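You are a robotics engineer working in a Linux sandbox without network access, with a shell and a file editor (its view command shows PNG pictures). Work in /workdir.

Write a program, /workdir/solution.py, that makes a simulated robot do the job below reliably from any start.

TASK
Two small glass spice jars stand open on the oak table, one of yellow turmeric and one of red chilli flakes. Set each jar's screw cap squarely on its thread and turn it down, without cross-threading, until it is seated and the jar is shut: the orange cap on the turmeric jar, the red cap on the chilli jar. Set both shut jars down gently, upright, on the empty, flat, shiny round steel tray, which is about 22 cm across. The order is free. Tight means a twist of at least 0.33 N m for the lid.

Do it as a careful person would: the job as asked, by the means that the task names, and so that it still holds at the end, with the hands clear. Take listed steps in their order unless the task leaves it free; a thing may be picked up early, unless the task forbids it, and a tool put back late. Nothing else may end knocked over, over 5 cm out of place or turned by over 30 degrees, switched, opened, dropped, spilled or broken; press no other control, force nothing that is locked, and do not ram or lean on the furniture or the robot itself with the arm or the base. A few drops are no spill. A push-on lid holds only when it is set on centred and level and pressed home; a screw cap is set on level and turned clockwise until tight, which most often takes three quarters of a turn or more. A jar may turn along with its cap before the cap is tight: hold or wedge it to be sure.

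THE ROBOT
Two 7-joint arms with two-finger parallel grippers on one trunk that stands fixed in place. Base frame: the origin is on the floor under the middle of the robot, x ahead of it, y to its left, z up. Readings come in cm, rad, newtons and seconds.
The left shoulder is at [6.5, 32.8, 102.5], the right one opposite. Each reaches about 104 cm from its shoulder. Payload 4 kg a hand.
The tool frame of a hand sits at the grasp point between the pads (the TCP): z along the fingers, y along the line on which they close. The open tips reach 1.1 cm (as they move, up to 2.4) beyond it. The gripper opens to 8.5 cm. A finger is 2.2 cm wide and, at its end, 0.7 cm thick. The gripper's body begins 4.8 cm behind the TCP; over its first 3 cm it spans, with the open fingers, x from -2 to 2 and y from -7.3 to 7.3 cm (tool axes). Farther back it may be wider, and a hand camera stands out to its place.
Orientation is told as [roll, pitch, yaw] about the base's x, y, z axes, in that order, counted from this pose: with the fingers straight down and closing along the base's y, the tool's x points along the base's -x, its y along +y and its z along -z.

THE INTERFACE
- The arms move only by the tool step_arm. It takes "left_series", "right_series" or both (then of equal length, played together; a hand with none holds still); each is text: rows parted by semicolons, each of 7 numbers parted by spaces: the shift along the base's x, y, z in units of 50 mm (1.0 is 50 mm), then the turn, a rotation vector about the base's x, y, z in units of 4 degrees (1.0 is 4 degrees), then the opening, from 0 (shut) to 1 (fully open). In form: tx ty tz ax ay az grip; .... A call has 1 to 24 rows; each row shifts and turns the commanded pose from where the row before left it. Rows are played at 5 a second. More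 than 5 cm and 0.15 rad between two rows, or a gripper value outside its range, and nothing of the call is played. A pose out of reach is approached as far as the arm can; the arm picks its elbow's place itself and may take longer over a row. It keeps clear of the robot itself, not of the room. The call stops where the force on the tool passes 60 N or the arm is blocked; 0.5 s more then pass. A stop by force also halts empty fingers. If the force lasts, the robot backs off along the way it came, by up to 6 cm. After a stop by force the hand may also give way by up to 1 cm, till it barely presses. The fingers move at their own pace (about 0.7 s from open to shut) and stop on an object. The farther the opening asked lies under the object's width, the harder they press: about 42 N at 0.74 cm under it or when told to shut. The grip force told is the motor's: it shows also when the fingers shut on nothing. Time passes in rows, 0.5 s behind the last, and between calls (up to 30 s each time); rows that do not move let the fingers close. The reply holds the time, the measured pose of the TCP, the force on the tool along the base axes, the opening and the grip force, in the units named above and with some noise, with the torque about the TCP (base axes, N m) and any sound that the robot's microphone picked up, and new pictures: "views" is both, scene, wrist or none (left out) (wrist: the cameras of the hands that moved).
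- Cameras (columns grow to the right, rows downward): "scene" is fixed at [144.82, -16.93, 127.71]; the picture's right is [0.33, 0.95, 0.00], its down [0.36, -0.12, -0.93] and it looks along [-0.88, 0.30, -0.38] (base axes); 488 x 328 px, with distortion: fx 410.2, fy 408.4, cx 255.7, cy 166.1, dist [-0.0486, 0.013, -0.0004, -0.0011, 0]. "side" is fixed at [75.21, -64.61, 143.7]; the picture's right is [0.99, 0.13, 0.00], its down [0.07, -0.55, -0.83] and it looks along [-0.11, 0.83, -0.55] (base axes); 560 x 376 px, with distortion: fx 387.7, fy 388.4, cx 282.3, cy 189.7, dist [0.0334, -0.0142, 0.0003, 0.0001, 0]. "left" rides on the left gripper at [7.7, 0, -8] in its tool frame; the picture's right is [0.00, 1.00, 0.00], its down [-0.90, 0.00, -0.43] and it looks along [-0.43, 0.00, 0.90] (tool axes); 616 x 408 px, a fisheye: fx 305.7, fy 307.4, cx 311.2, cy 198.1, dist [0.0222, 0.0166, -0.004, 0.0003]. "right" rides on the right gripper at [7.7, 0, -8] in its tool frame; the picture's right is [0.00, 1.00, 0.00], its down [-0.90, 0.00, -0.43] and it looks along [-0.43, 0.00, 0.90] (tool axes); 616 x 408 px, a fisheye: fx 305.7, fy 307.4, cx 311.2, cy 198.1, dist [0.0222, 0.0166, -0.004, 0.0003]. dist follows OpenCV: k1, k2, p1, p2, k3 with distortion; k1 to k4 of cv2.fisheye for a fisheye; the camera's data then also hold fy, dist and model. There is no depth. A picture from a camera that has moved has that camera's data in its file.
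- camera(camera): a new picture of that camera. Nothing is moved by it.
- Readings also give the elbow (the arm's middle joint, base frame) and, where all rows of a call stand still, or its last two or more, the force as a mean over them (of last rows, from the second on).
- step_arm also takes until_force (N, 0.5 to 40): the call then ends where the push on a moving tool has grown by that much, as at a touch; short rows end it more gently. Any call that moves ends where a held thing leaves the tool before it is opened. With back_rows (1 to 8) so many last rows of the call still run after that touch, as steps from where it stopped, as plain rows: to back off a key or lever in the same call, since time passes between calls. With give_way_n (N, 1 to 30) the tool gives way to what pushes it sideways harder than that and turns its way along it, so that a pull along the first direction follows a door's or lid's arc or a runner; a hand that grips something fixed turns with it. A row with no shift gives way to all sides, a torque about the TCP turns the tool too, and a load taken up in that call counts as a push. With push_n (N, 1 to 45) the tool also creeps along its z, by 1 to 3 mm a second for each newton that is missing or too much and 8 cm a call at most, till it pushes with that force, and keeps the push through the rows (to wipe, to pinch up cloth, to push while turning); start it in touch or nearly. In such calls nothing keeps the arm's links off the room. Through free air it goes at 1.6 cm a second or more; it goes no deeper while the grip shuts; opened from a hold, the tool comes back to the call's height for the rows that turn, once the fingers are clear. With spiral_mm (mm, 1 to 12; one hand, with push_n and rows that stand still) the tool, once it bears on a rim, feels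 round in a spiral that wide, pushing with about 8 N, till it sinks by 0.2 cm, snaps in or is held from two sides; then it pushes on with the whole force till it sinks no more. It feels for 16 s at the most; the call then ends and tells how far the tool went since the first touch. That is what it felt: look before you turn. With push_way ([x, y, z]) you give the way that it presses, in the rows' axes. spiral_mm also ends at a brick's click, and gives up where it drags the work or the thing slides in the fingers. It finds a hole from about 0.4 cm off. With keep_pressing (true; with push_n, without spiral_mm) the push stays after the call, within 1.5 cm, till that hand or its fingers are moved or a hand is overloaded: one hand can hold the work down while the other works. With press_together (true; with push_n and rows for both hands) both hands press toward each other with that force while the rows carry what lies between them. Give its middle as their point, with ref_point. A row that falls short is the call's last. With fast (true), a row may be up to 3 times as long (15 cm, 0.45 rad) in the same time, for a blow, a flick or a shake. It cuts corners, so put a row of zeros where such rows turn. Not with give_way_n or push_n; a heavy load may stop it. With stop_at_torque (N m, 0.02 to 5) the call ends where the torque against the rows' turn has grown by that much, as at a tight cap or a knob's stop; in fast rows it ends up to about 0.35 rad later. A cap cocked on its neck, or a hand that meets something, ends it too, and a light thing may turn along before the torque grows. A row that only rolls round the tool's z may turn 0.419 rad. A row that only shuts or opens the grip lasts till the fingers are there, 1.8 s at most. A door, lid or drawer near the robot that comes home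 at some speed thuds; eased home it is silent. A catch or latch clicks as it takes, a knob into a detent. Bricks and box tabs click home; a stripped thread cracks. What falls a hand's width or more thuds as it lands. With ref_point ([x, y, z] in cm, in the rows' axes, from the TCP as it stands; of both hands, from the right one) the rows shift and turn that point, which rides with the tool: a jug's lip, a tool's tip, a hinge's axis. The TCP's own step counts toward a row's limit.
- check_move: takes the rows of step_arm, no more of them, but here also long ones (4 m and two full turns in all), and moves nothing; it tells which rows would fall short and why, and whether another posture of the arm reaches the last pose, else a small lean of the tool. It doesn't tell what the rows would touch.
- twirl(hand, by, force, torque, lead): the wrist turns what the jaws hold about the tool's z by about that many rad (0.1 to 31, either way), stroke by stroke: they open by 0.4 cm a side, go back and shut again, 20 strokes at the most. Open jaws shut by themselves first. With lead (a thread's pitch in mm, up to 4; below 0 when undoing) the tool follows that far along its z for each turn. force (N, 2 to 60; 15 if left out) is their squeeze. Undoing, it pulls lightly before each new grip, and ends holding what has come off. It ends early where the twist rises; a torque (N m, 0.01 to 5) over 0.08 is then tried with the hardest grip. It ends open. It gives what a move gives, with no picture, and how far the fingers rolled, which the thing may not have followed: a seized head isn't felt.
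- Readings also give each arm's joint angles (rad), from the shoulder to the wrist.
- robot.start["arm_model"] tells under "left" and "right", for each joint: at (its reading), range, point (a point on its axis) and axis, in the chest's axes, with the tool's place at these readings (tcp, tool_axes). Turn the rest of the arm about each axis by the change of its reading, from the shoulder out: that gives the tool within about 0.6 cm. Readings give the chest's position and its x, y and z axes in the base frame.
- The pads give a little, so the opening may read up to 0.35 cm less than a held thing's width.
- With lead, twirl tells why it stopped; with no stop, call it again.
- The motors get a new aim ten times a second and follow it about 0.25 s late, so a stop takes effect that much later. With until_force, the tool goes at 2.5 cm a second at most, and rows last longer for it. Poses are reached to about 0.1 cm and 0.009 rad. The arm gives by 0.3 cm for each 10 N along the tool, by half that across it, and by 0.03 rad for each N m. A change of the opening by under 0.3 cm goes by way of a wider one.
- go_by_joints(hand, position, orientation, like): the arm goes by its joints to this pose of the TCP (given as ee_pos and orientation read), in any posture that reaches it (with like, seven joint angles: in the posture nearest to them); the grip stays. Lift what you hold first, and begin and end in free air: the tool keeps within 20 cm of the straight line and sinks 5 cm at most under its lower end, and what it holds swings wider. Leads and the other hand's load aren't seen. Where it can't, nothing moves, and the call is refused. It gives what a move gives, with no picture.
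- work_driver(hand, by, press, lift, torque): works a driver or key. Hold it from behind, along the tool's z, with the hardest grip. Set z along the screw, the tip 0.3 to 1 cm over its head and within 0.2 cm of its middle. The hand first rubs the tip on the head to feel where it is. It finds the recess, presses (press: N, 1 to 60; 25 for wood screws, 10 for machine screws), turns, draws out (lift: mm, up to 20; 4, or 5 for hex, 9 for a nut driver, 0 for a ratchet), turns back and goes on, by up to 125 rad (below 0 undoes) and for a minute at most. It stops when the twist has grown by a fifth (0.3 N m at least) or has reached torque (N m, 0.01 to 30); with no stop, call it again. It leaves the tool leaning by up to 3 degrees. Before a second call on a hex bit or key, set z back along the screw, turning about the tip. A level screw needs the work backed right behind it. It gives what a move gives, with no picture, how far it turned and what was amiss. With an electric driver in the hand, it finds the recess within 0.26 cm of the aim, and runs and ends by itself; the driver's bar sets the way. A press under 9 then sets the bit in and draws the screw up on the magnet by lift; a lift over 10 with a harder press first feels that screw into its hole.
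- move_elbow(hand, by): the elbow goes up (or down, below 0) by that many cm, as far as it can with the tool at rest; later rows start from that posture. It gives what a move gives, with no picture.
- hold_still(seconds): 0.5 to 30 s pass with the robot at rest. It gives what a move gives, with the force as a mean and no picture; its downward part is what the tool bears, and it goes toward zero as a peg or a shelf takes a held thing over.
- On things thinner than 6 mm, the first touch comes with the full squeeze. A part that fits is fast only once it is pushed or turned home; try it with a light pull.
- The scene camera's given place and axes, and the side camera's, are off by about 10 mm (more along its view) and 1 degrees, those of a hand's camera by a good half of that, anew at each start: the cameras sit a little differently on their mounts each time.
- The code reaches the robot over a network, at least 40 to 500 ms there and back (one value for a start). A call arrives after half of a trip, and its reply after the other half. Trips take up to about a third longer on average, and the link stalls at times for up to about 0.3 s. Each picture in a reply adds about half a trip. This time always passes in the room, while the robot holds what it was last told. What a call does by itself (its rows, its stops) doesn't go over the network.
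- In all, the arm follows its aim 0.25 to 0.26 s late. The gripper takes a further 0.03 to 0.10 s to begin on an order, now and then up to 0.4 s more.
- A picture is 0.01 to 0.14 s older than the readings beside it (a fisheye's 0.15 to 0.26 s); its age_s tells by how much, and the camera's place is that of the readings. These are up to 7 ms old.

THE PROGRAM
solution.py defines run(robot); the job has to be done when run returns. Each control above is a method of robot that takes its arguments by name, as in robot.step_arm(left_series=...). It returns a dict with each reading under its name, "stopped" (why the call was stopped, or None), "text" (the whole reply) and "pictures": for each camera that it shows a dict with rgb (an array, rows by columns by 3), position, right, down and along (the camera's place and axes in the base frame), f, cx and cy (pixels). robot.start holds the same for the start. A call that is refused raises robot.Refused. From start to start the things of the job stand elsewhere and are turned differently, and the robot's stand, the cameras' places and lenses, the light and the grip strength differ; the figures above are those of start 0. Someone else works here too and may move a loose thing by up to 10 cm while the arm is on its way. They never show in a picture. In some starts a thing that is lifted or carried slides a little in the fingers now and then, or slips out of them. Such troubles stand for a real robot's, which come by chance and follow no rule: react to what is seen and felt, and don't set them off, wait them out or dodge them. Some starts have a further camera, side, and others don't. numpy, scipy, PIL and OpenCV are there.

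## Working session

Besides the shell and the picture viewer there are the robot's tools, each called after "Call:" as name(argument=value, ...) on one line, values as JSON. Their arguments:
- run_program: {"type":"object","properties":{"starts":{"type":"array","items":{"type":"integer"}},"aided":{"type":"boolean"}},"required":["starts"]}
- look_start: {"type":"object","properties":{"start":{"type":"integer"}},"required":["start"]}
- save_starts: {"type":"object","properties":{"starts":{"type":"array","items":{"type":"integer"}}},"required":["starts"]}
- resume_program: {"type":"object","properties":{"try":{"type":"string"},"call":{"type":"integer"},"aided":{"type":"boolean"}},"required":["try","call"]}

Start 0 reads:
time: 0.0
left_ee_pos: [40.73, 35.96, 109.62]
left_orientation: [0.0, 0.0, 0.0]
left_force: [0.0, 0.3, 0.1]
left_wrist_torque: [0.05, 0.0, -0.01]
left_width: 8.53
left_finger_force: 0.1
left_joint angles: [1.888, -0.485, 1.429, 1.634, 0.482, 1.581, 2.669]
left_elbow: [13.08, 50.75, 139.98]
right_ee_pos: [45.29, -7.86, 108.99]
right_orientation: [0.0, 0.0, 0.0]
right_force: [0.1, 0.3, 0.0]
right_wrist_torque: [0.0, 0.0, 0.0]
right_width: 8.49
right_finger_force: 0.0
right_joint angles: [0.346, 0.396, -0.354, 1.246, 0.134, 1.522, 2.461]
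right_elbow: [21.14, -27.96, 141.45]
chest position: [0.02, -0.0, 102.47]
chest axes: [[1.0, 0.0, 0.0], [0.0, 1.0, 0.0], [0.0, 0.0, 1.0]]
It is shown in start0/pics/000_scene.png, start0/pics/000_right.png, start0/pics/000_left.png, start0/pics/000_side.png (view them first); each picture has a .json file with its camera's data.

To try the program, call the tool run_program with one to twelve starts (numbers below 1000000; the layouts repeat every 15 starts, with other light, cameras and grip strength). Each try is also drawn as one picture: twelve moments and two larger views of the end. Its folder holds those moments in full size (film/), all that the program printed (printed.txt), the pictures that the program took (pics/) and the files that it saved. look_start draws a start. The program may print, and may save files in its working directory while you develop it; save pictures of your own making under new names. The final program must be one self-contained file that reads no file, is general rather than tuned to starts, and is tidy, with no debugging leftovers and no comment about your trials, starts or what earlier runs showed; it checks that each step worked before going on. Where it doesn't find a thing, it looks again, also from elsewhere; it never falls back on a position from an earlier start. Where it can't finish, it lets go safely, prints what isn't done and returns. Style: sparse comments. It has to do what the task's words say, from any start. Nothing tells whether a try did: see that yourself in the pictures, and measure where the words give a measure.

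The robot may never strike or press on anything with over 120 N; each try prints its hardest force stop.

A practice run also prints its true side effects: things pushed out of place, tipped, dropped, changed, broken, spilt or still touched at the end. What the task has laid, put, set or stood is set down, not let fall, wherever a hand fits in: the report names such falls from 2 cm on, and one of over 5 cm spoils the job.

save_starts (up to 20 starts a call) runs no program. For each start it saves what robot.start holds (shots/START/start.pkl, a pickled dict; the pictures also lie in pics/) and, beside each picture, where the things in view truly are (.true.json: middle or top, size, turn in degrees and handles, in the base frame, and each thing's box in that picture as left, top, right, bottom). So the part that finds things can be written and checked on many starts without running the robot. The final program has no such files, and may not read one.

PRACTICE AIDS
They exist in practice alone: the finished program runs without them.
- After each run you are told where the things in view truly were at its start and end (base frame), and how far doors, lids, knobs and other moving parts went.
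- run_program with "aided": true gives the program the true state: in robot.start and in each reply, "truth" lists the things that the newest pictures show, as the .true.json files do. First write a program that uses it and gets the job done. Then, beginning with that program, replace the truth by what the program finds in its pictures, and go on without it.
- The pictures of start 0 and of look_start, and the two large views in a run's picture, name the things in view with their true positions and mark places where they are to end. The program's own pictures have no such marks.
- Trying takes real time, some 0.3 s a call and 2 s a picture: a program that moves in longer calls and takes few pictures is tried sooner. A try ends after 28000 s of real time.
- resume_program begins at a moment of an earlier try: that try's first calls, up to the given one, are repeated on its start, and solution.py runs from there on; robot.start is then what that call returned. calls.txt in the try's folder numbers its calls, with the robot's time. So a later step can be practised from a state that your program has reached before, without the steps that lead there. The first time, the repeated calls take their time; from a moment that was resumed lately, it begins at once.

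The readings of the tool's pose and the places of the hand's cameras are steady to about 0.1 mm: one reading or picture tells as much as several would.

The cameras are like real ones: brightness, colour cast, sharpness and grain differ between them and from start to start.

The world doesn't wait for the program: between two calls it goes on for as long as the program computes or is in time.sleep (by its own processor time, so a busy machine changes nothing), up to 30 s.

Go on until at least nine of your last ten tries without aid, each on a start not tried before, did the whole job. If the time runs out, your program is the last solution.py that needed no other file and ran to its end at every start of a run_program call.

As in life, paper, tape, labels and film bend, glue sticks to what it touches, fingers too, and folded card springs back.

```bash
cd /workdir; ls -laR . | head -50; cat start0/pics/*.json; nproc; python3 -c "import cv2, numpy, scipy; print(cv2.__version__, numpy.__version__, scipy.__version__)"; pip list 2>/dev/null
```

```text
.:
total 16
drwxr-xr-x  4 agent agent 4096 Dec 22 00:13 .
drwxr-xr-x 22 root  root  4096 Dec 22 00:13 ..
drwxr-xr-x  2 agent agent 4096 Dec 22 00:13 pics
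drwxr-xr-x  3 agent agent 4096 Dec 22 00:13 start0

./pics:
total 8
drwxr-xr-x 2 agent agent 4096 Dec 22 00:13 .
drwxr-xr-x 4 agent agent 4096 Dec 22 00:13 ..

./start0:
total 12
drwxr-xr-x 3 agent agent 4096 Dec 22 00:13 .
drwxr-xr-x 4 agent agent 4096 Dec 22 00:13 ..
drwxr-xr-x 2 agent agent 4096 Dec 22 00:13 pics

./start0/pics:
total 1144
drwxr-xr-x 2 agent agent   4096 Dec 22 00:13 .
drwxr-xr-x 3 agent agent   4096 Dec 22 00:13 ..
-rw-r--r-- 1 agent agent    269 Jan  1  1970 000_left.json
-rw-r--r-- 1 agent agent 323564 Jan  1  1970 000_left.png
-rw-r--r-- 1 agent agent    263 Jan  1  1970 000_right.json
-rw-r--r-- 1 agent agent 292500 Jan  1  1970 000_right.png
-rw-r--r-- 1 agent agent    274 Jan  1  1970 000_scene.json
-rw-r--r-- 1 agent agent 212471 Jan  1  1970 000_scene.png
-rw-r--r-- 1 agent agent    273 Jan  1  1970 000_side.json
-rw-r--r-- 1 agent agent 311726 Jan  1  1970 000_side.png
{"position": [32.82, 36.03, 117.64], "right": [0.0015, 1.0, 0.0002], "down": [0.9027, -0.0015, 0.4302], "along": [0.4302, -0.0004, -0.9027], "f": 305.7, "cx": 311.2, "cy": 198.1, "fy": 307.4, "dist": [0.0222, 0.0166, -0.004, 0.0003], "model": "fisheye", "age_s": 0.243}{"position": [37.6, -7.79, 117.0], "right": [0.0018, 1.0, 0.0009], "down": [0.9027, -0.0021, 0.4302], "along": [0.4302, 0.0, -0.9027], "f": 305.7, "cx": 311.2, "cy": 198.1, "fy": 307.4, "dist": [0.0222, 0.0166, -0.004, 0.0003], "model": "fisheye", "age_s": 0.194}{"position": [144.82, -16.93, 127.71], "right": [0.326, 0.9454, 0.0], "down": [0.3561, -0.1228, -0.9263], "along": [-0.8757, 0.302, -0.3767], "f": 410.2, "cx": 255.7, "cy": 166.1, "fy": 408.4, "dist": [-0.0486, 0.013, -0.0004, -0.0011, 0], "model": "radial", "age_s": 0.058}{"position": [75.21, -64.61, 143.7], "right": [0.9913, 0.1319, 0.0], "down": [0.0726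, -0.5456, -0.8349], "along": [-0.1101, 0.8276, -0.5504], "f": 387.7, "cx": 282.3, "cy": 189.7, "fy": 388.4, "dist": [0.0334, -0.0142, 0.0003, 0.0001, 0], "model": "radial", "age_s": 0.088}2
4.12.0 2.3.5 1.16.1
```

View /workdir/start0/pics/000_scene.png

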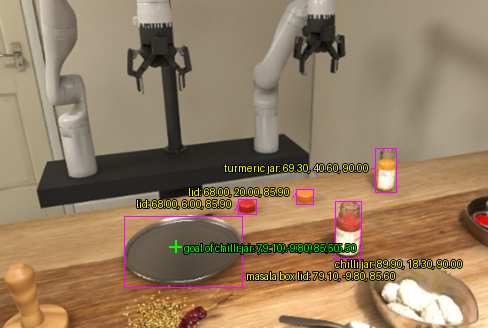

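View /workdir/start0/pics/000_right.png

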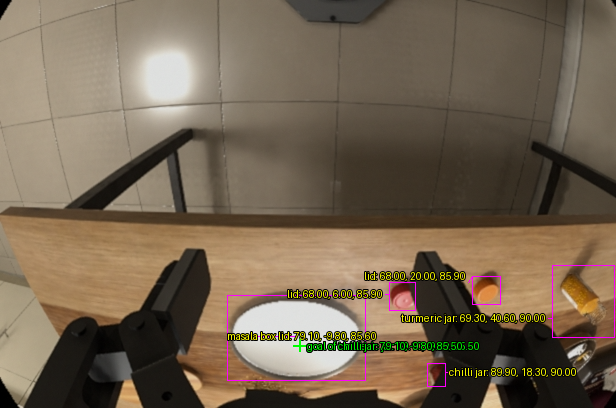

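View /workdir/start0/pics/000_left.png

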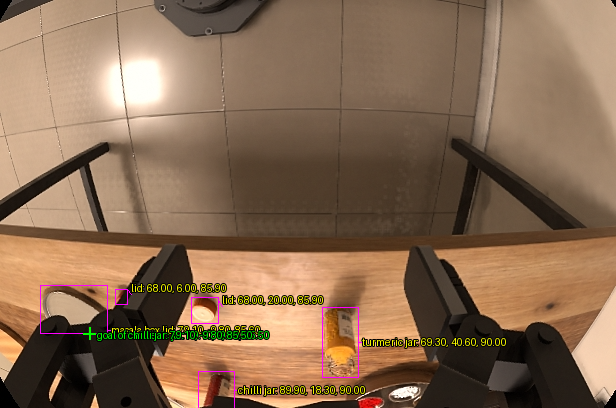

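View /workdir/start0/pics/000_side.png

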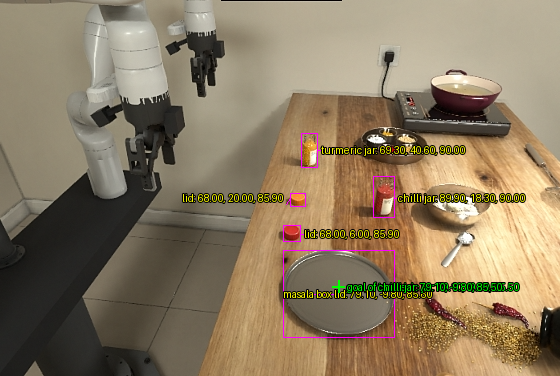

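Call:
save_starts(starts=[0,1,2,3,4,5,6,7,8,9,10,11,12,13,14,15,16,17,18,19])

```text
shots/0: start.pkl, pics/000_scene.true.json, pics/000_right.true.json, pics/000_left.true.json, pics/000_side.true.json
shots/1: start.pkl, pics/000_scene.true.json, pics/000_right.true.json, pics/000_left.true.json, pics/000_side.true.json
shots/2: start.pkl, pics/000_scene.true.json, pics/000_right.true.json, pics/000_left.true.json, pics/000_side.true.json
shots/3: start.pkl, pics/000_scene.true.json, pics/000_right.true.json, pics/000_left.true.json, pics/000_side.true.json
shots/4: start.pkl, pics/000_scene.true.json, pics/000_right.true.json, pics/000_left.true.json, pics/000_side.true.json
shots/5: start.pkl, pics/000_scene.true.json, pics/000_right.true.json, pics/000_left.true.json, pics/000_side.true.json
shots/6: start.pkl, pics/000_scene.true.json, pics/000_right.true.json, pics/000_left.true.json, pics/000_side.true.json
shots/7: start.pkl, pics/000_scene.true.json, pics/000_right.true.json, pics/000_left.true.json, pics/000_side.true.json
shots/8: start.pkl, pics/000_scene.true.json, pics/000_right.true.json, pics/000_left.true.json, pics/000_side.true.json
shots/9: start.pkl, pics/000_scene.true.json, pics/000_right.true.json, pics/000_left.true.json, pics/000_side.true.json
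shots/10: start.pkl, pics/000_scene.true.json, pics/000_right.true.json, pics/000_left.true.json, pics/000_side.true.json
shots/11: start.pkl, pics/000_scene.true.json, pics/000_right.true.json, pics/000_left.true.json, pics/000_side.true.json
shots/12: start.pkl, pics/000_scene.true.json, pics/000_right.true.json, pics/000_left.true.json, pics/000_side.true.json
shots/13: start.pkl, pics/000_scene.true.json, pics/000_right.true.json, pics/000_left.true.json, pics/000_side.true.json
shots/14: start.pkl, pics/000_scene.true.json, pics/000_right.true.json, pics/000_left.true.json, pics/000_side.true.json
shots/15: start.pkl, pics/000_scene.true.json, pics/000_right.true.json, pics/000_left.true.json, pics/000_side.true.json
shots/16: start.pkl, pics/000_scene.true.json, pics/000_right.true.json, pics/000_left.true.json, pics/000_side.true.json
shots/17: start.pkl, pics/000_scene.true.json, pics/000_right.true.json, pics/000_left.true.json, pics/000_side.true.json
shots/18: start.pkl, pics/000_scene.true.json, pics/000_right.true.json, pics/000_left.true.json, pics/000_side.true.json
shots/19: start.pkl, pics/000_scene.true.json, pics/000_right.true.json, pics/000_left.true.json, pics/000_side.true.json
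```

```bash
cd /workdir; ls shots/0 shots/0/pics; cat shots/0/pics/000_scene.true.json; echo; python3 -c "
import pickle, numpy as np
np.set_printoptions(precision=3,suppress=True,linewidth=200)
d=pickle.load(open('shots/0/start.pkl','rb'))
for k,v in d.items():
    if k=='pictures':
        for c,p in v.items(): print(c,{a:(b.shape if a=='rgb' else b) for a,b in p.items()})
    else: print(k,':',v)
"
```

```text
shots/0:
pics
start.pkl

shots/0/pics:
000_left.json
000_left.png
000_left.true.json
000_right.json
000_right.png
000_right.true.json
000_scene.json
000_scene.png
000_scene.true.json
000_side.json
000_side.png
000_side.true.json
{"time_s": 0.0, "things": [{"name": "turmeric jar", "centre": [69.3, 40.6, 90.0], "size": [4.3, 4.3, 10.0], "yaw": 144.0, "tilt": 0, "foot_top_z": [85.0, 95.0], "box": [375, 148, 396, 192]}, {"name": "chilli jar", "centre": [89.9, 18.3, 90.0], "size": [4.3, 4.3, 10.0], "yaw": 117.0, "tilt": 0, "foot_top_z": [85.0, 95.0], "box": [335, 201, 361, 258]}, {"name": "masala box lid", "centre": [79.1, -9.8, 85.6], "size": [21.8, 21.8, 1.2], "yaw": 91.0, "tilt": 0, "foot_top_z": [85.0, 86.2], "box": [124, 216, 242, 287]}, {"name": "lid", "centre": [68.0, 6.0, 85.9], "size": [3.9, 3.9, 1.8], "yaw": -90.0, "tilt": 0, "foot_top_z": [85.0, 86.8], "box": [238, 199, 256, 214]}, {"name": "lid", "centre": [68.0, 20.0, 85.9], "size": [3.9, 3.9, 1.8], "yaw": -90.0, "tilt": 0, "foot_top_z": [85.0, 86.8], "box": [296, 189, 313, 204]}]}
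stopped : None
text : time: 0.0
left_ee_pos: [40.73, 35.96, 109.62]
left_orientation: [0.0, 0.0, 0.0]
left_force: [0.0, 0.3, 0.1]
left_wrist_torque: [0.05, 0.0, -0.01]
left_width: 8.53
left_finger_force: 0.1
left_joint angles: [1.888, -0.485, 1.429, 1.634, 0.482, 1.581, 2.669]
left_elbow: [13.08, 50.75, 139.98]
right_ee_pos: [45.29, -7.86, 108.99]
right_orientation: [0.0, 0.0, 0.0]
right_force: [0.1, 0.3, 0.0]
right_wrist_torque: [0.0, 0.0, 0.0]
right_width: 8.49
right_finger_force: 0.0
right_joint angles: [0.346, 0.396, -0.354, 1.246, 0.134, 1.522, 2.461]
right_elbow: [21.14, -27.96, 141.45]
chest position: [0.02, -0.0, 102.47]
chest axes: [[1.0, 0.0, 0.0], [0.0, 1.0, 0.0], [0.0, 0.0, 1.0]]
time : 0.0
left_ee_pos : [40.73, 35.96, 109.62]
left_orientation : [0.0, 0.0, 0.0]
left_force : [0.0, 0.3, 0.1]
left_wrist_torque : [0.05, 0.0, -0.01]
left_width : 8.53
left_finger_force : 0.1
left_joint angles : [1.888, -0.485, 1.429, 1.634, 0.482, 1.581, 2.669]
left_elbow : [13.08, 50.75, 139.98]
right_ee_pos : [45.29, -7.86, 108.99]
right_orientation : [0.0, 0.0, 0.0]
right_force : [0.1, 0.3, 0.0]
right_wrist_torque : [0.0, 0.0, 0.0]
right_width : 8.49
right_finger_force : 0.0
right_joint angles : [0.346, 0.396, -0.354, 1.246, 0.134, 1.522, 2.461]
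right_elbow : [21.14, -27.96, 141.45]
chest position : [0.02, -0.0, 102.47]
chest axes : [[1.0, 0.0, 0.0], [0.0, 1.0, 0.0], [0.0, 0.0, 1.0]]
scene {'position': array([144.82, -16.93, 127.71]), 'right': array([0.326, 0.945, 0.   ]), 'down': array([ 0.356, -0.123, -0.926]), 'along': array([-0.876,  0.302, -0.377]), 'f': 410.2, 'cx': 255.7, 'cy': 166.1, 'fy': 408.4, 'dist': array([-0.049,  0.013, -0.   , -0.001,  0.   ]), 'model': 'radial', 'age_s': 0.058, 'rgb': (328, 488, 3)}
right {'position': array([ 37.6 ,  -7.79, 117.  ]), 'right': array([0.002, 1.   , 0.001]), 'down': array([ 0.903, -0.002,  0.43 ]), 'along': array([ 0.43 ,  0.   , -0.903]), 'f': 305.7, 'cx': 311.2, 'cy': 198.1, 'fy': 307.4, 'dist': array([ 0.022,  0.017, -0.004,  0.   ]), 'model': 'fisheye', 'age_s': 0.194, 'rgb': (408, 616, 3)}
left {'position': array([ 32.82,  36.03, 117.64]), 'right': array([0.002, 1.   , 0.   ]), 'down': array([ 0.903, -0.002,  0.43 ]), 'along': array([ 0.43 , -0.   , -0.903]), 'f': 305.7, 'cx': 311.2, 'cy': 198.1, 'fy': 307.4, 'dist': array([ 0.022,  0.017, -0.004,  0.   ]), 'model': 'fisheye', 'age_s': 0.243, 'rgb': (408, 616, 3)}
side {'position': array([ 75.21, -64.61, 143.7 ]), 'right': array([0.991, 0.132, 0.   ]), 'down': array([ 0.073, -0.546, -0.835]), 'along': array([-0.11 ,  0.828, -0.55 ]), 'f': 387.7, 'cx': 282.3, 'cy': 189.7, 'fy': 388.4, 'dist': array([ 0.033, -0.014,  0.   ,  0.   ,  0.   ]), 'model': 'radial', 'age_s': 0.088, 'rgb': (376, 560, 3)}
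arm_model : {'left': {'at': [1.88862, -0.48607, 1.42942, 1.63415, 0.48084, 1.58057, 2.66948], 'range': [[-3.05433, 3.05433], [-2.19911, 2.19911], [-3.05433, 3.05433], [0.03491, 2.53073], [-3.05433, 3.05433], [-2.04204, 2.04204], [-3.05433, 3.05433]], 'point': [[6.0, 33.0, -12.84], [6.51, 32.83, 0.0], [10.19, 41.97, 18.6], [13.0, 50.8, 37.5], [31.3, 40.82, 38.0], [40.72, 35.98, 38.1], [40.72, 35.97, 21.35]], 'axis': [[0.0, 0.0, -1.0], [0.9499, -0.3125, 0.0], [0.146, 0.4437, 0.8842], [0.4073, 0.7875, -0.4625], [0.8905, -0.4549, 0.0097], [0.4549, 0.8906, 0.0001], [0.0, 0.0, -1.0]], 'slides': [False, False, False, False, False, False, False], 'tcp': [40.72, 35.97, 7.15], 'tool_axes': [[-1.0, 0.0001, 0.0], [0.0001, 1.0, 0.0], [0.0, 0.0, -1.0]]}, 'right': {'at': [0.34488, 0.39619, -0.3536, 1.24599, 0.13369, 1.52158, 2.46179], 'range': [[-3.05433, 3.05433], [-2.19911, 2.19911], [-3.05433, 3.05433], [0.03491, 2.53073], [-3.05433, 3.05433], [-2.04204, 2.04204], [-3.05433, 3.05433]], 'point': [[6.0, -33.0, -12.84], [6.18, -33.51, 0.0], [14.04, -31.36, 19.41], [21.28, -28.12, 38.9], [37.08, -14.55, 37.97], [45.3, -7.88, 37.46], [45.29, -7.86, 20.71]], 'axis': [[0.0, 0.0, 1.0], [-0.338, 0.9411, 0.0], [-0.3631, -0.1304, -0.9226], [-0.6178, 0.7749, 0.1336], [-0.7769, -0.6278, 0.0486], [-0.6285, 0.7778, 0.0005], [-0.0001, -0.0007, 1.0]], 'slides': [False, False, False, False, False, False, False], 'tcp': [45.29, -7.85, 6.51], 'tool_axes': [[-1.0, 0.0003, -0.0001], [0.0003, 1.0, 0.0007], [0.0001, 0.0007, -1.0]]}}
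```

```bash
cd /workdir; python3 -c "
import pickle, json, glob, numpy as np
for s in range(20):
    d=pickle.load(open(f'shots/{s}/start.pkl','rb'))
    print('==',s,list(d['pictures']), 'L',d['left_ee_pos'],d['left_orientation'],'R',d['right_ee_pos'],d['right_orientation'],d['chest position'] if 'chest position' in d else '')
    print('   scene',d['pictures']['scene']['position'],d['pictures']['scene']['rgb'].shape,d['pictures']['left']['rgb'].shape,d['pictures']['left']['f'],d['pictures']['left']['model'])
    seen={}
    for f in glob.glob(f'shots/{s}/pics/*.true.json'):
        t=json.load(open(f))
        for o in (t if isinstance(t,list) else t.get('things',t)):
            seen[json.dumps({k:v for k,v in o.items() if k!='box'})]=1
    for k in sorted(seen): print('   ',k)
"
```

```text
== 0 ['scene', 'right', 'left', 'side'] L [40.73, 35.96, 109.62] [0.0, 0.0, 0.0] R [45.29, -7.86, 108.99] [0.0, 0.0, 0.0] [0.02, -0.0, 102.47]
   scene [144.82 -16.93 127.71] (328, 488, 3) (408, 616, 3) 305.7 fisheye
    {"name": "chilli jar", "centre": [89.9, 18.3, 90.0], "size": [4.3, 4.3, 10.0], "yaw": 117.0, "tilt": 0, "foot_top_z": [85.0, 95.0]}
    {"name": "lid", "centre": [68.0, 20.0, 85.9], "size": [3.9, 3.9, 1.8], "yaw": -90.0, "tilt": 0, "foot_top_z": [85.0, 86.8]}
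    {"name": "lid", "centre": [68.0, 6.0, 85.9], "size": [3.9, 3.9, 1.8], "yaw": -90.0, "tilt": 0, "foot_top_z": [85.0, 86.8]}
    {"name": "masala box lid", "centre": [79.1, -9.8, 85.6], "size": [21.8, 21.8, 1.2], "yaw": 91.0, "tilt": 0, "foot_top_z": [85.0, 86.2]}
    {"name": "turmeric jar", "centre": [69.3, 40.6, 90.0], "size": [4.3, 4.3, 10.0], "yaw": 144.0, "tilt": 0, "foot_top_z": [85.0, 95.0]}
== 1 ['scene', 'right', 'left', 'side'] L [28.57, 59.71, 117.1] [0.0, 0.0, 0.0] R [36.84, -7.69, 117.99] [0.0, 0.0, 0.0] [-0.01, 0.01, 102.48]
   scene [ 79.99 -79.43 142.44] (328, 488, 3) (408, 616, 3) 305.7 fisheye
    {"name": "chilli jar", "centre": [94.2, 1.0, 90.0], "size": [4.3, 4.3, 10.0], "yaw": 27.0, "tilt": 0, "foot_top_z": [85.0, 95.0]}
    {"name": "masala box lid", "centre": [71.9, -17.6, 85.6], "size": [21.8, 21.8, 1.2], "yaw": -117.0, "tilt": 0, "foot_top_z": [85.0, 86.2]}
    {"name": "turmeric jar", "centre": [72.6, 30.6, 90.0], "size": [4.3, 4.3, 10.0], "yaw": -121.0, "tilt": 0, "foot_top_z": [85.0, 95.0]}
== 2 ['scene', 'right', 'left', 'side'] L [25.41, 62.05, 115.16] [0.0, 0.0, 0.0] R [36.63, -8.55, 118.17] [0.0, 0.0, 0.0] [0.01, 0.0, 102.47]
   scene [133.94 -34.14 132.04] (328, 488, 3) (408, 616, 3) 305.7 fisheye
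    {"name": "chilli jar", "centre": [87.5, 1.2, 90.0], "size": [4.3, 4.3, 10.0], "yaw": 13.0, "tilt": 0, "foot_top_z": [85.0, 95.0]}
    {"name": "masala box lid", "centre": [66.5, -11.0, 85.6], "size": [21.8, 21.8, 1.2], "yaw": 90.0, "tilt": 0, "foot_top_z": [85.0, 86.2]}
    {"name": "turmeric jar", "centre": [78.9, 47.2, 90.0], "size": [4.3, 4.3, 10.0], "yaw": 127.0, "tilt": 0, "foot_top_z": [85.0, 95.0]}
== 3 ['scene', 'right', 'left', 'side'] L [41.01, 20.86, 113.15] [-0.002, -0.002, 0.0] R [44.52, -11.53, 108.84] [0.0, 0.0, 0.0] [0.0, 0.0, 102.48]
   scene [ 58.94  78.26 118.51] (328, 488, 3) (408, 616, 3) 305.7 fisheye
    {"name": "chilli jar", "centre": [81.3, 2.9, 90.0], "size": [4.3, 4.3, 10.0], "yaw": 70.0, "tilt": 0, "foot_top_z": [85.0, 95.0]}
    {"name": "lid", "centre": [63.0, 20.0, 85.9], "size": [3.9, 3.9, 1.8], "yaw": -90.0, "tilt": 0, "foot_top_z": [85.0, 86.8]}
    {"name": "lid", "centre": [63.0, 6.0, 85.9], "size": [3.9, 3.9, 1.8], "yaw": -90.0, "tilt": 0, "foot_top_z": [85.0, 86.8]}
    {"name": "masala box lid", "centre": [62.2, -15.4, 85.6], "size": [21.8, 21.8, 1.2], "yaw": 171.0, "tilt": 0, "foot_top_z": [85.0, 86.2]}
    {"name": "turmeric jar", "centre": [79.6, 25.7, 90.0], "size": [4.3, 4.3, 10.0], "yaw": 112.0, "tilt": 0, "foot_top_z": [85.0, 95.0]}
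== 4 ['scene', 'right', 'left', 'side'] L [38.62, 24.95, 118.65] [0.0, 0.0, 0.0] R [36.77, -8.01, 116.82] [0.0, 0.0, 0.0] [0.01, 0.01, 102.47]
   scene [ 76.88  83.94 126.06] (328, 488, 3) (408, 616, 3) 305.7 fisheye
    {"name": "chilli jar", "centre": [76.8, 12.9, 90.0], "size": [4.3, 4.3, 10.0], "yaw": -168.0, "tilt": 0, "foot_top_z": [85.0, 95.0]}
    {"name": "lid", "centre": [63.0, 20.0, 85.9], "size": [3.9, 3.9, 1.8], "yaw": -90.0, "tilt": 0, "foot_top_z": [85.0, 86.8]}
    {"name": "lid", "centre": [63.0, 6.0, 85.9], "size": [3.9, 3.9, 1.8], "yaw": -90.0, "tilt": 0, "foot_top_z": [85.0, 86.8]}
    {"name": "masala box lid", "centre": [65.1, -19.0, 85.6], "size": [21.8, 21.8, 1.2], "yaw": -164.0, "tilt": 0, "foot_top_z": [85.0, 86.2]}
    {"name": "turmeric jar", "centre": [59.6, 34.0, 90.0], "size": [4.3, 4.3, 10.0], "yaw": 11.0, "tilt": 0, "foot_top_z": [85.0, 95.0]}
== 5 ['scene', 'right', 'left', 'side'] L [24.12, 62.73, 114.03] [0.0, 0.0, 0.0] R [36.89, -7.39, 116.13] [0.0, 0.0, 0.0] [0.01, -0.0, 102.49]
   scene [-22.72  75.02 129.55] (328, 488, 3) (408, 616, 3) 305.7 fisheye
    {"name": "chilli jar", "centre": [74.0, 11.2, 90.0], "size": [4.3, 4.3, 10.0], "yaw": -102.0, "tilt": 0, "foot_top_z": [85.0, 95.0]}
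    {"name": "masala box lid", "centre": [69.8, -7.5, 85.6], "size": [21.8, 21.8, 1.2], "yaw": 111.0, "tilt": 0, "foot_top_z": [85.0, 86.2]}
    {"name": "turmeric jar", "centre": [75.7, 42.3, 90.0], "size": [4.3, 4.3, 10.0], "yaw": 2.0, "tilt": 0, "foot_top_z": [85.0, 95.0]}
== 6 ['scene', 'right', 'left', 'side'] L [44.74, 30.86, 110.18] [0.0, 0.0, 0.0] R [36.56, -8.92, 115.19] [0.0, 0.0, 0.0] [-0.01, -0.01, 102.48]
   scene [122.32 -49.59 116.25] (328, 488, 3) (408, 616, 3) 305.7 fisheye
    {"name": "chilli jar", "centre": [74.5, 15.2, 90.0], "size": [4.3, 4.3, 10.0], "yaw": 14.0, "tilt": 0, "foot_top_z": [85.0, 95.0]}
    {"name": "lid", "centre": [63.0, 11.0, 85.9], "size": [3.9, 3.9, 1.8], "yaw": -90.0, "tilt": 0, "foot_top_z": [85.0, 86.8]}
    {"name": "lid", "centre": [63.0, 25.0, 85.9], "size": [3.9, 3.9, 1.8], "yaw": -90.0, "tilt": 0, "foot_top_z": [85.0, 86.8]}
    {"name": "masala box lid", "centre": [63.7, -12.8, 85.6], "size": [21.8, 21.8, 1.2], "yaw": -54.0, "tilt": 0, "foot_top_z": [85.0, 86.2]}
    {"name": "turmeric jar", "centre": [58.8, 31.6, 90.0], "size": [4.3, 4.3, 10.0], "yaw": 1.0, "tilt": 0, "foot_top_z": [85.0, 95.0]}
== 7 ['scene', 'right', 'left', 'side'] L [26.85, 60.75, 112.8] [0.0, 0.0, 0.0] R [44.04, -13.19, 110.92] [0.0, 0.0, 0.0] [0.01, 0.0, 102.46]
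   scene [  54.68 -124.52  144.86] (328, 488, 3) (408, 616, 3) 305.7 fisheye
    {"name": "chilli jar", "centre": [77.9, 23.4, 90.0], "size": [4.3, 4.3, 10.0], "yaw": -58.0, "tilt": 0, "foot_top_z": [85.0, 95.0]}
    {"name": "lid", "centre": [68.0, 1.0, 85.9], "size": [3.9, 3.9, 1.8], "yaw": -90.0, "tilt": 0, "foot_top_z": [85.0, 86.8]}
    {"name": "lid", "centre": [68.0, 15.0, 85.9], "size": [3.9, 3.9, 1.8], "yaw": -90.0, "tilt": 0, "foot_top_z": [85.0, 86.8]}
    {"name": "masala box lid", "centre": [66.3, -31.3, 85.6], "size": [21.8, 21.8, 1.2], "yaw": 77.0, "tilt": 0, "foot_top_z": [85.0, 86.2]}
    {"name": "turmeric jar", "centre": [62.0, 23.9, 90.0], "size": [4.3, 4.3, 10.0], "yaw": 30.0, "tilt": 0, "foot_top_z": [85.0, 95.0]}
== 8 ['scene', 'right', 'left', 'side'] L [45.45, 29.8, 110.95] [0.0, 0.0, 0.0] R [45.21, -8.33, 110.49] [0.0, -0.002, 0.0] [0.01, 0.01, 102.49]
   scene [124.55 -57.1  121.32] (328, 488, 3) (408, 616, 3) 305.7 fisheye
    {"name": "chilli jar", "centre": [66.8, 4.1, 90.0], "size": [4.3, 4.3, 10.0], "yaw": 18.0, "tilt": 0, "foot_top_z": [85.0, 95.0]}
    {"name": "lid", "centre": [73.0, 11.0, 85.9], "size": [3.9, 3.9, 1.8], "yaw": -90.0, "tilt": 0, "foot_top_z": [85.0, 86.8]}
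    {"name": "lid", "centre": [73.0, 25.0, 85.9], "size": [3.9, 3.9, 1.8], "yaw": -90.0, "tilt": 0, "foot_top_z": [85.0, 86.8]}
    {"name": "masala box lid", "centre": [78.9, -16.6, 85.6], "size": [21.8, 21.8, 1.2], "yaw": 88.0, "tilt": 0, "foot_top_z": [85.0, 86.2]}
    {"name": "turmeric jar", "centre": [63.8, 27.9, 90.0], "size": [4.3, 4.3, 10.0], "yaw": 99.0, "tilt": 0, "foot_top_z": [85.0, 95.0]}
== 9 ['scene', 'right', 'left', 'side'] L [36.95, 27.37, 115.39] [0.0, 0.0, 0.0] R [37.45, -3.42, 109.7] [0.0, 0.0, 0.0] [-0.01, -0.0, 102.49]
   scene [128.24 -58.3  115.81] (328, 488, 3) (408, 616, 3) 305.7 fisheye
    {"name": "chilli jar", "centre": [80.6, 13.6, 90.0], "size": [4.3, 4.3, 10.0], "yaw": 171.0, "tilt": 0, "foot_top_z": [85.0, 95.0]}
    {"name": "lid", "centre": [68.0, 11.0, 85.9], "size": [3.9, 3.9, 1.8], "yaw": -90.0, "tilt": 0, "foot_top_z": [85.0, 86.8]}
    {"name": "lid", "centre": [68.0, 25.0, 85.9], "size": [3.9, 3.9, 1.8], "yaw": -90.0, "tilt": 0, "foot_top_z": [85.0, 86.8]}
    {"name": "masala box lid", "centre": [68.9, -24.3, 85.6], "size": [21.8, 21.8, 1.2], "yaw": -166.0, "tilt": 0, "foot_top_z": [85.0, 86.2]}
    {"name": "turmeric jar", "centre": [79.7, 40.3, 90.0], "size": [4.3, 4.3, 10.0], "yaw": 40.0, "tilt": 0, "foot_top_z": [85.0, 95.0]}
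== 10 ['scene', 'right', 'left', 'side'] L [44.17, 12.83, 113.33] [0.0, 0.0, 0.0] R [41.63, -19.52, 114.22] [0.0, 0.0, 0.0] [-0.0, -0.01, 102.47]
   scene [ 20.21 -95.65 145.14] (328, 488, 3) (408, 616, 3) 305.7 fisheye
    {"name": "chilli jar", "centre": [86.8, -18.0, 90.0], "size": [4.3, 4.3, 10.0], "yaw": -77.0, "tilt": 0, "foot_top_z": [85.0, 95.0]}
    {"name": "lid", "centre": [68.0, 20.0, 85.9], "size": [3.9, 3.9, 1.8], "yaw": -90.0, "tilt": 0, "foot_top_z": [85.0, 86.8]}
    {"name": "lid", "centre": [68.0, 6.0, 85.9], "size": [3.9, 3.9, 1.8], "yaw": -90.0, "tilt": 0, "foot_top_z": [85.0, 86.8]}
    {"name": "masala box lid", "centre": [67.1, -16.7, 85.6], "size": [21.8, 21.8, 1.2], "yaw": -78.0, "tilt": 0, "foot_top_z": [85.0, 86.2]}
    {"name": "turmeric jar", "centre": [93.2, 2.2, 90.0], "size": [4.3, 4.3, 10.0], "yaw": -101.0, "tilt": 0, "foot_top_z": [85.0, 95.0]}
== 11 ['scene', 'right', 'left', 'side'] L [43.96, 31.95, 108.97] [0.0, 0.0, 0.0] R [43.98, -13.41, 111.27] [0.0, 0.0, 0.0] [0.02, -0.02, 102.48]
   scene [ 67.68  79.14 136.78] (328, 488, 3) (408, 616, 3) 305.7 fisheye
    {"name": "chilli jar", "centre": [67.3, 24.1, 90.0], "size": [4.3, 4.3, 10.0], "yaw": 41.0, "tilt": 0, "foot_top_z": [85.0, 95.0]}
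    {"name": "lid", "centre": [63.0, 1.0, 85.9], "size": [3.9, 3.9, 1.8], "yaw": -90.0, "tilt": 0, "foot_top_z": [85.0, 86.8]}
    {"name": "lid", "centre": [63.0, 15.0, 85.9], "size": [3.9, 3.9, 1.8], "yaw": -90.0, "tilt": 0, "foot_top_z": [85.0, 86.8]}
    {"name": "masala box lid", "centre": [74.8, -18.9, 85.6], "size": [21.8, 21.8, 1.2], "yaw": -108.0, "tilt": 0, "foot_top_z": [85.0, 86.2]}
    {"name": "turmeric jar", "centre": [79.1, 26.4, 90.0], "size": [4.3, 4.3, 10.0], "yaw": -134.0, "tilt": 0, "foot_top_z": [85.0, 95.0]}
== 12 ['scene', 'right', 'left', 'side'] L [35.94, 11.19, 118.92] [0.0, 0.0, 0.0] R [35.36, -12.87, 117.98] [0.0, 0.0, 0.0] [0.01, -0.01, 102.49]
   scene [ 89.43 -93.07 119.1 ] (328, 488, 3) (408, 616, 3) 305.7 fisheye
    {"name": "chilli jar", "centre": [85.8, 12.6, 90.0], "size": [4.3, 4.3, 10.0], "yaw": 72.0, "tilt": 0, "foot_top_z": [85.0, 95.0]}
    {"name": "masala box lid", "centre": [68.5, -32.5, 85.6], "size": [21.8, 21.8, 1.2], "yaw": 15.0, "tilt": 0, "foot_top_z": [85.0, 86.2]}
    {"name": "turmeric jar", "centre": [72.9, -7.9, 90.0], "size": [4.3, 4.3, 10.0], "yaw": 100.0, "tilt": 0, "foot_top_z": [85.0, 95.0]}
== 13 ['scene', 'right', 'left', 'side'] L [38.05, 25.86, 118.68] [0.0, -0.002, 0.0] R [35.96, -11.02, 114.92] [0.0, 0.0, 0.0] [0.01, 0.0, 102.49]
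   scene [ 86.48 -74.97 121.71] (328, 488, 3) (408, 616, 3) 305.7 fisheye
    {"name": "chilli jar", "centre": [87.7, 7.6, 90.0], "size": [4.3, 4.3, 10.0], "yaw": -60.0, "tilt": 0, "foot_top_z": [85.0, 95.0]}
    {"name": "masala box lid", "centre": [77.4, -10.4, 85.6], "size": [21.8, 21.8, 1.2], "yaw": -97.0, "tilt": 0, "foot_top_z": [85.0, 86.2]}
    {"name": "turmeric jar", "centre": [87.0, 27.4, 90.0], "size": [4.3, 4.3, 10.0], "yaw": 138.0, "tilt": 0, "foot_top_z": [85.0, 95.0]}
== 14 ['scene', 'right', 'left', 'side'] L [33.57, 16.94, 117.63] [0.0, 0.0, 0.0] R [36.27, -9.93, 116.17] [0.0, 0.0, 0.0] [-0.0, 0.02, 102.49]
   scene [107.74 -77.54 129.94] (328, 488, 3) (408, 616, 3) 305.7 fisheye
    {"name": "chilli jar", "centre": [80.0, 22.9, 90.0], "size": [4.3, 4.3, 10.0], "yaw": 27.0, "tilt": 0, "foot_top_z": [85.0, 95.0]}
    {"name": "lid", "centre": [68.0, 1.0, 85.9], "size": [3.9, 3.9, 1.8], "yaw": -90.0, "tilt": 0, "foot_top_z": [85.0, 86.8]}
    {"name": "masala box lid", "centre": [69.9, -32.2, 85.6], "size": [21.8, 21.8, 1.2], "yaw": -4.0, "tilt": 0, "foot_top_z": [85.0, 86.2]}
    {"name": "turmeric jar", "centre": [86.7, 14.2, 90.0], "size": [4.3, 4.3, 10.0], "yaw": 170.0, "tilt": 0, "foot_top_z": [85.0, 95.0]}
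== 15 ['scene', 'right', 'left', 'side'] L [42.02, 34.46, 112.65] [0.0, 0.0, 0.0] R [37.38, -4.14, 110.85] [0.0, 0.0, 0.0] [-0.0, -0.0, 102.5]
   scene [ 91.01  91.27 127.65] (328, 488, 3) (408, 616, 3) 305.7 fisheye
    {"name": "chilli jar", "centre": [89.9, 18.3, 90.0], "size": [4.3, 4.3, 10.0], "yaw": 117.0, "tilt": 0, "foot_top_z": [85.0, 95.0]}
    {"name": "lid", "centre": [68.0, 20.0, 85.9], "size": [3.9, 3.9, 1.8], "yaw": -90.0, "tilt": 0, "foot_top_z": [85.0, 86.8]}
    {"name": "lid", "centre": [68.0, 6.0, 85.9], "size": [3.9, 3.9, 1.8], "yaw": -90.0, "tilt": 0, "foot_top_z": [85.0, 86.8]}
    {"name": "masala box lid", "centre": [79.1, -9.8, 85.6], "size": [21.8, 21.8, 1.2], "yaw": 91.0, "tilt": 0, "foot_top_z": [85.0, 86.2]}
    {"name": "turmeric jar", "centre": [69.3, 40.6, 90.0], "size": [4.3, 4.3, 10.0], "yaw": 144.0, "tilt": 0, "foot_top_z": [85.0, 95.0]}
== 16 ['scene', 'right', 'left', 'side'] L [38.33, 25.38, 111.94] [0.0, 0.0, 0.0] R [42.72, -16.99, 111.32] [0.0, 0.0, 0.0] [0.0, -0.0, 102.49]
   scene [ 59.42  80.89 129.39] (328, 488, 3) (408, 616, 3) 305.7 fisheye
    {"name": "chilli jar", "centre": [94.2, 1.0, 90.0], "size": [4.3, 4.3, 10.0], "yaw": 27.0, "tilt": 0, "foot_top_z": [85.0, 95.0]}
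    {"name": "lid", "centre": [68.0, 1.0, 85.9], "size": [3.9, 3.9, 1.8], "yaw": -90.0, "tilt": 0, "foot_top_z": [85.0, 86.8]}
    {"name": "lid", "centre": [68.0, 15.0, 85.9], "size": [3.9, 3.9, 1.8], "yaw": -90.0, "tilt": 0, "foot_top_z": [85.0, 86.8]}
    {"name": "masala box lid", "centre": [71.9, -17.6, 85.6], "size": [21.8, 21.8, 1.2], "yaw": -117.0, "tilt": 0, "foot_top_z": [85.0, 86.2]}
    {"name": "turmeric jar", "centre": [72.6, 30.6, 90.0], "size": [4.3, 4.3, 10.0], "yaw": -121.0, "tilt": 0, "foot_top_z": [85.0, 95.0]}
== 17 ['scene', 'right', 'left', 'side'] L [24.96, 61.82, 116.6] [0.0, 0.0, 0.0] R [36.56, -8.82, 116.1] [0.0, 0.0, 0.0] [0.0, 0.01, 102.48]
   scene [113.69 -55.76 130.94] (328, 488, 3) (408, 616, 3) 305.7 fisheye
    {"name": "chilli jar", "centre": [87.5, 1.2, 90.0], "size": [4.3, 4.3, 10.0], "yaw": 13.0, "tilt": 0, "foot_top_z": [85.0, 95.0]}
    {"name": "masala box lid", "centre": [66.5, -11.0, 85.6], "size": [21.8, 21.8, 1.2], "yaw": 90.0, "tilt": 0, "foot_top_z": [85.0, 86.2]}
    {"name": "turmeric jar", "centre": [78.9, 47.2, 90.0], "size": [4.3, 4.3, 10.0], "yaw": 127.0, "tilt": 0, "foot_top_z": [85.0, 95.0]}
== 18 ['scene', 'right', 'left', 'side'] L [44.7, 30.85, 111.45] [0.0, 0.0, 0.0] R [43.32, -15.43, 108.66] [0.0, 0.0, 0.0] [-0.0, 0.02, 102.49]
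   scene [ 59.61 -77.65 114.77] (328, 488, 3) (408, 616, 3) 305.7 fisheye
    {"name": "chilli jar", "centre": [81.3, 2.9, 90.0], "size": [4.3, 4.3, 10.0], "yaw": 70.0, "tilt": 0, "foot_top_z": [85.0, 95.0]}
    {"name": "lid", "centre": [63.0, 20.0, 85.9], "size": [3.9, 3.9, 1.8], "yaw": -90.0, "tilt": 0, "foot_top_z": [85.0, 86.8]}
    {"name": "lid", "centre": [63.0, 6.0, 85.9], "size": [3.9, 3.9, 1.8], "yaw": -90.0, "tilt": 0, "foot_top_z": [85.0, 86.8]}
    {"name": "masala box lid", "centre": [62.2, -15.4, 85.6], "size": [21.8, 21.8, 1.2], "yaw": 171.0, "tilt": 0, "foot_top_z": [85.0, 86.2]}
    {"name": "turmeric jar", "centre": [79.6, 25.7, 90.0], "size": [4.3, 4.3, 10.0], "yaw": 112.0, "tilt": 0, "foot_top_z": [85.0, 95.0]}
== 19 ['scene', 'right', 'left', 'side'] L [42.25, 34.25, 110.72] [0.0, -0.002, 0.0] R [44.93, -9.73, 110.24] [0.0, 0.0, 0.0] [0.01, -0.01, 102.49]
   scene [ 77.46 -81.33 119.94] (328, 488, 3) (408, 616, 3) 305.7 fisheye
    {"name": "chilli jar", "centre": [76.8, 12.9, 90.0], "size": [4.3, 4.3, 10.0], "yaw": -168.0, "tilt": 0, "foot_top_z": [85.0, 95.0]}
    {"name": "lid", "centre": [63.0, 20.0, 85.9], "size": [3.9, 3.9, 1.8], "yaw": -90.0, "tilt": 0, "foot_top_z": [85.0, 86.8]}
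    {"name": "lid", "centre": [63.0, 6.0, 85.9], "size": [3.9, 3.9, 1.8], "yaw": -90.0, "tilt": 0, "foot_top_z": [85.0, 86.8]}
    {"name": "masala box lid", "centre": [65.1, -19.0, 85.6], "size": [21.8, 21.8, 1.2], "yaw": -164.0, "tilt": 0, "foot_top_z": [85.0, 86.2]}
    {"name": "turmeric jar", "centre": [59.6, 34.0, 90.0], "size": [4.3, 4.3, 10.0], "yaw": 11.0, "tilt": 0, "foot_top_z": [85.0, 95.0]}
```

```bash
cd /workdir; mkdir -p dev; python3 -c "
import pickle, numpy as np, cv2
for cam in ['scene','side']:
  ims=[]
  for s in range(16):
    d=pickle.load(open(f'shots/{s}/start.pkl','rb'))
    im=cv2.resize(d['pictures'][cam]['rgb'][:,:,::-1],(488,328)).copy()
    cv2.putText(im,str(s),(5,25),0,0.9,(0,255,0),2)
    ims.append(im)
  cv2.imwrite(f'dev/all_{cam}.png',np.vstack([np.hstack(ims[i*4:i*4+4]) for i in range(4)]))
"
```

```text
(no output)
```

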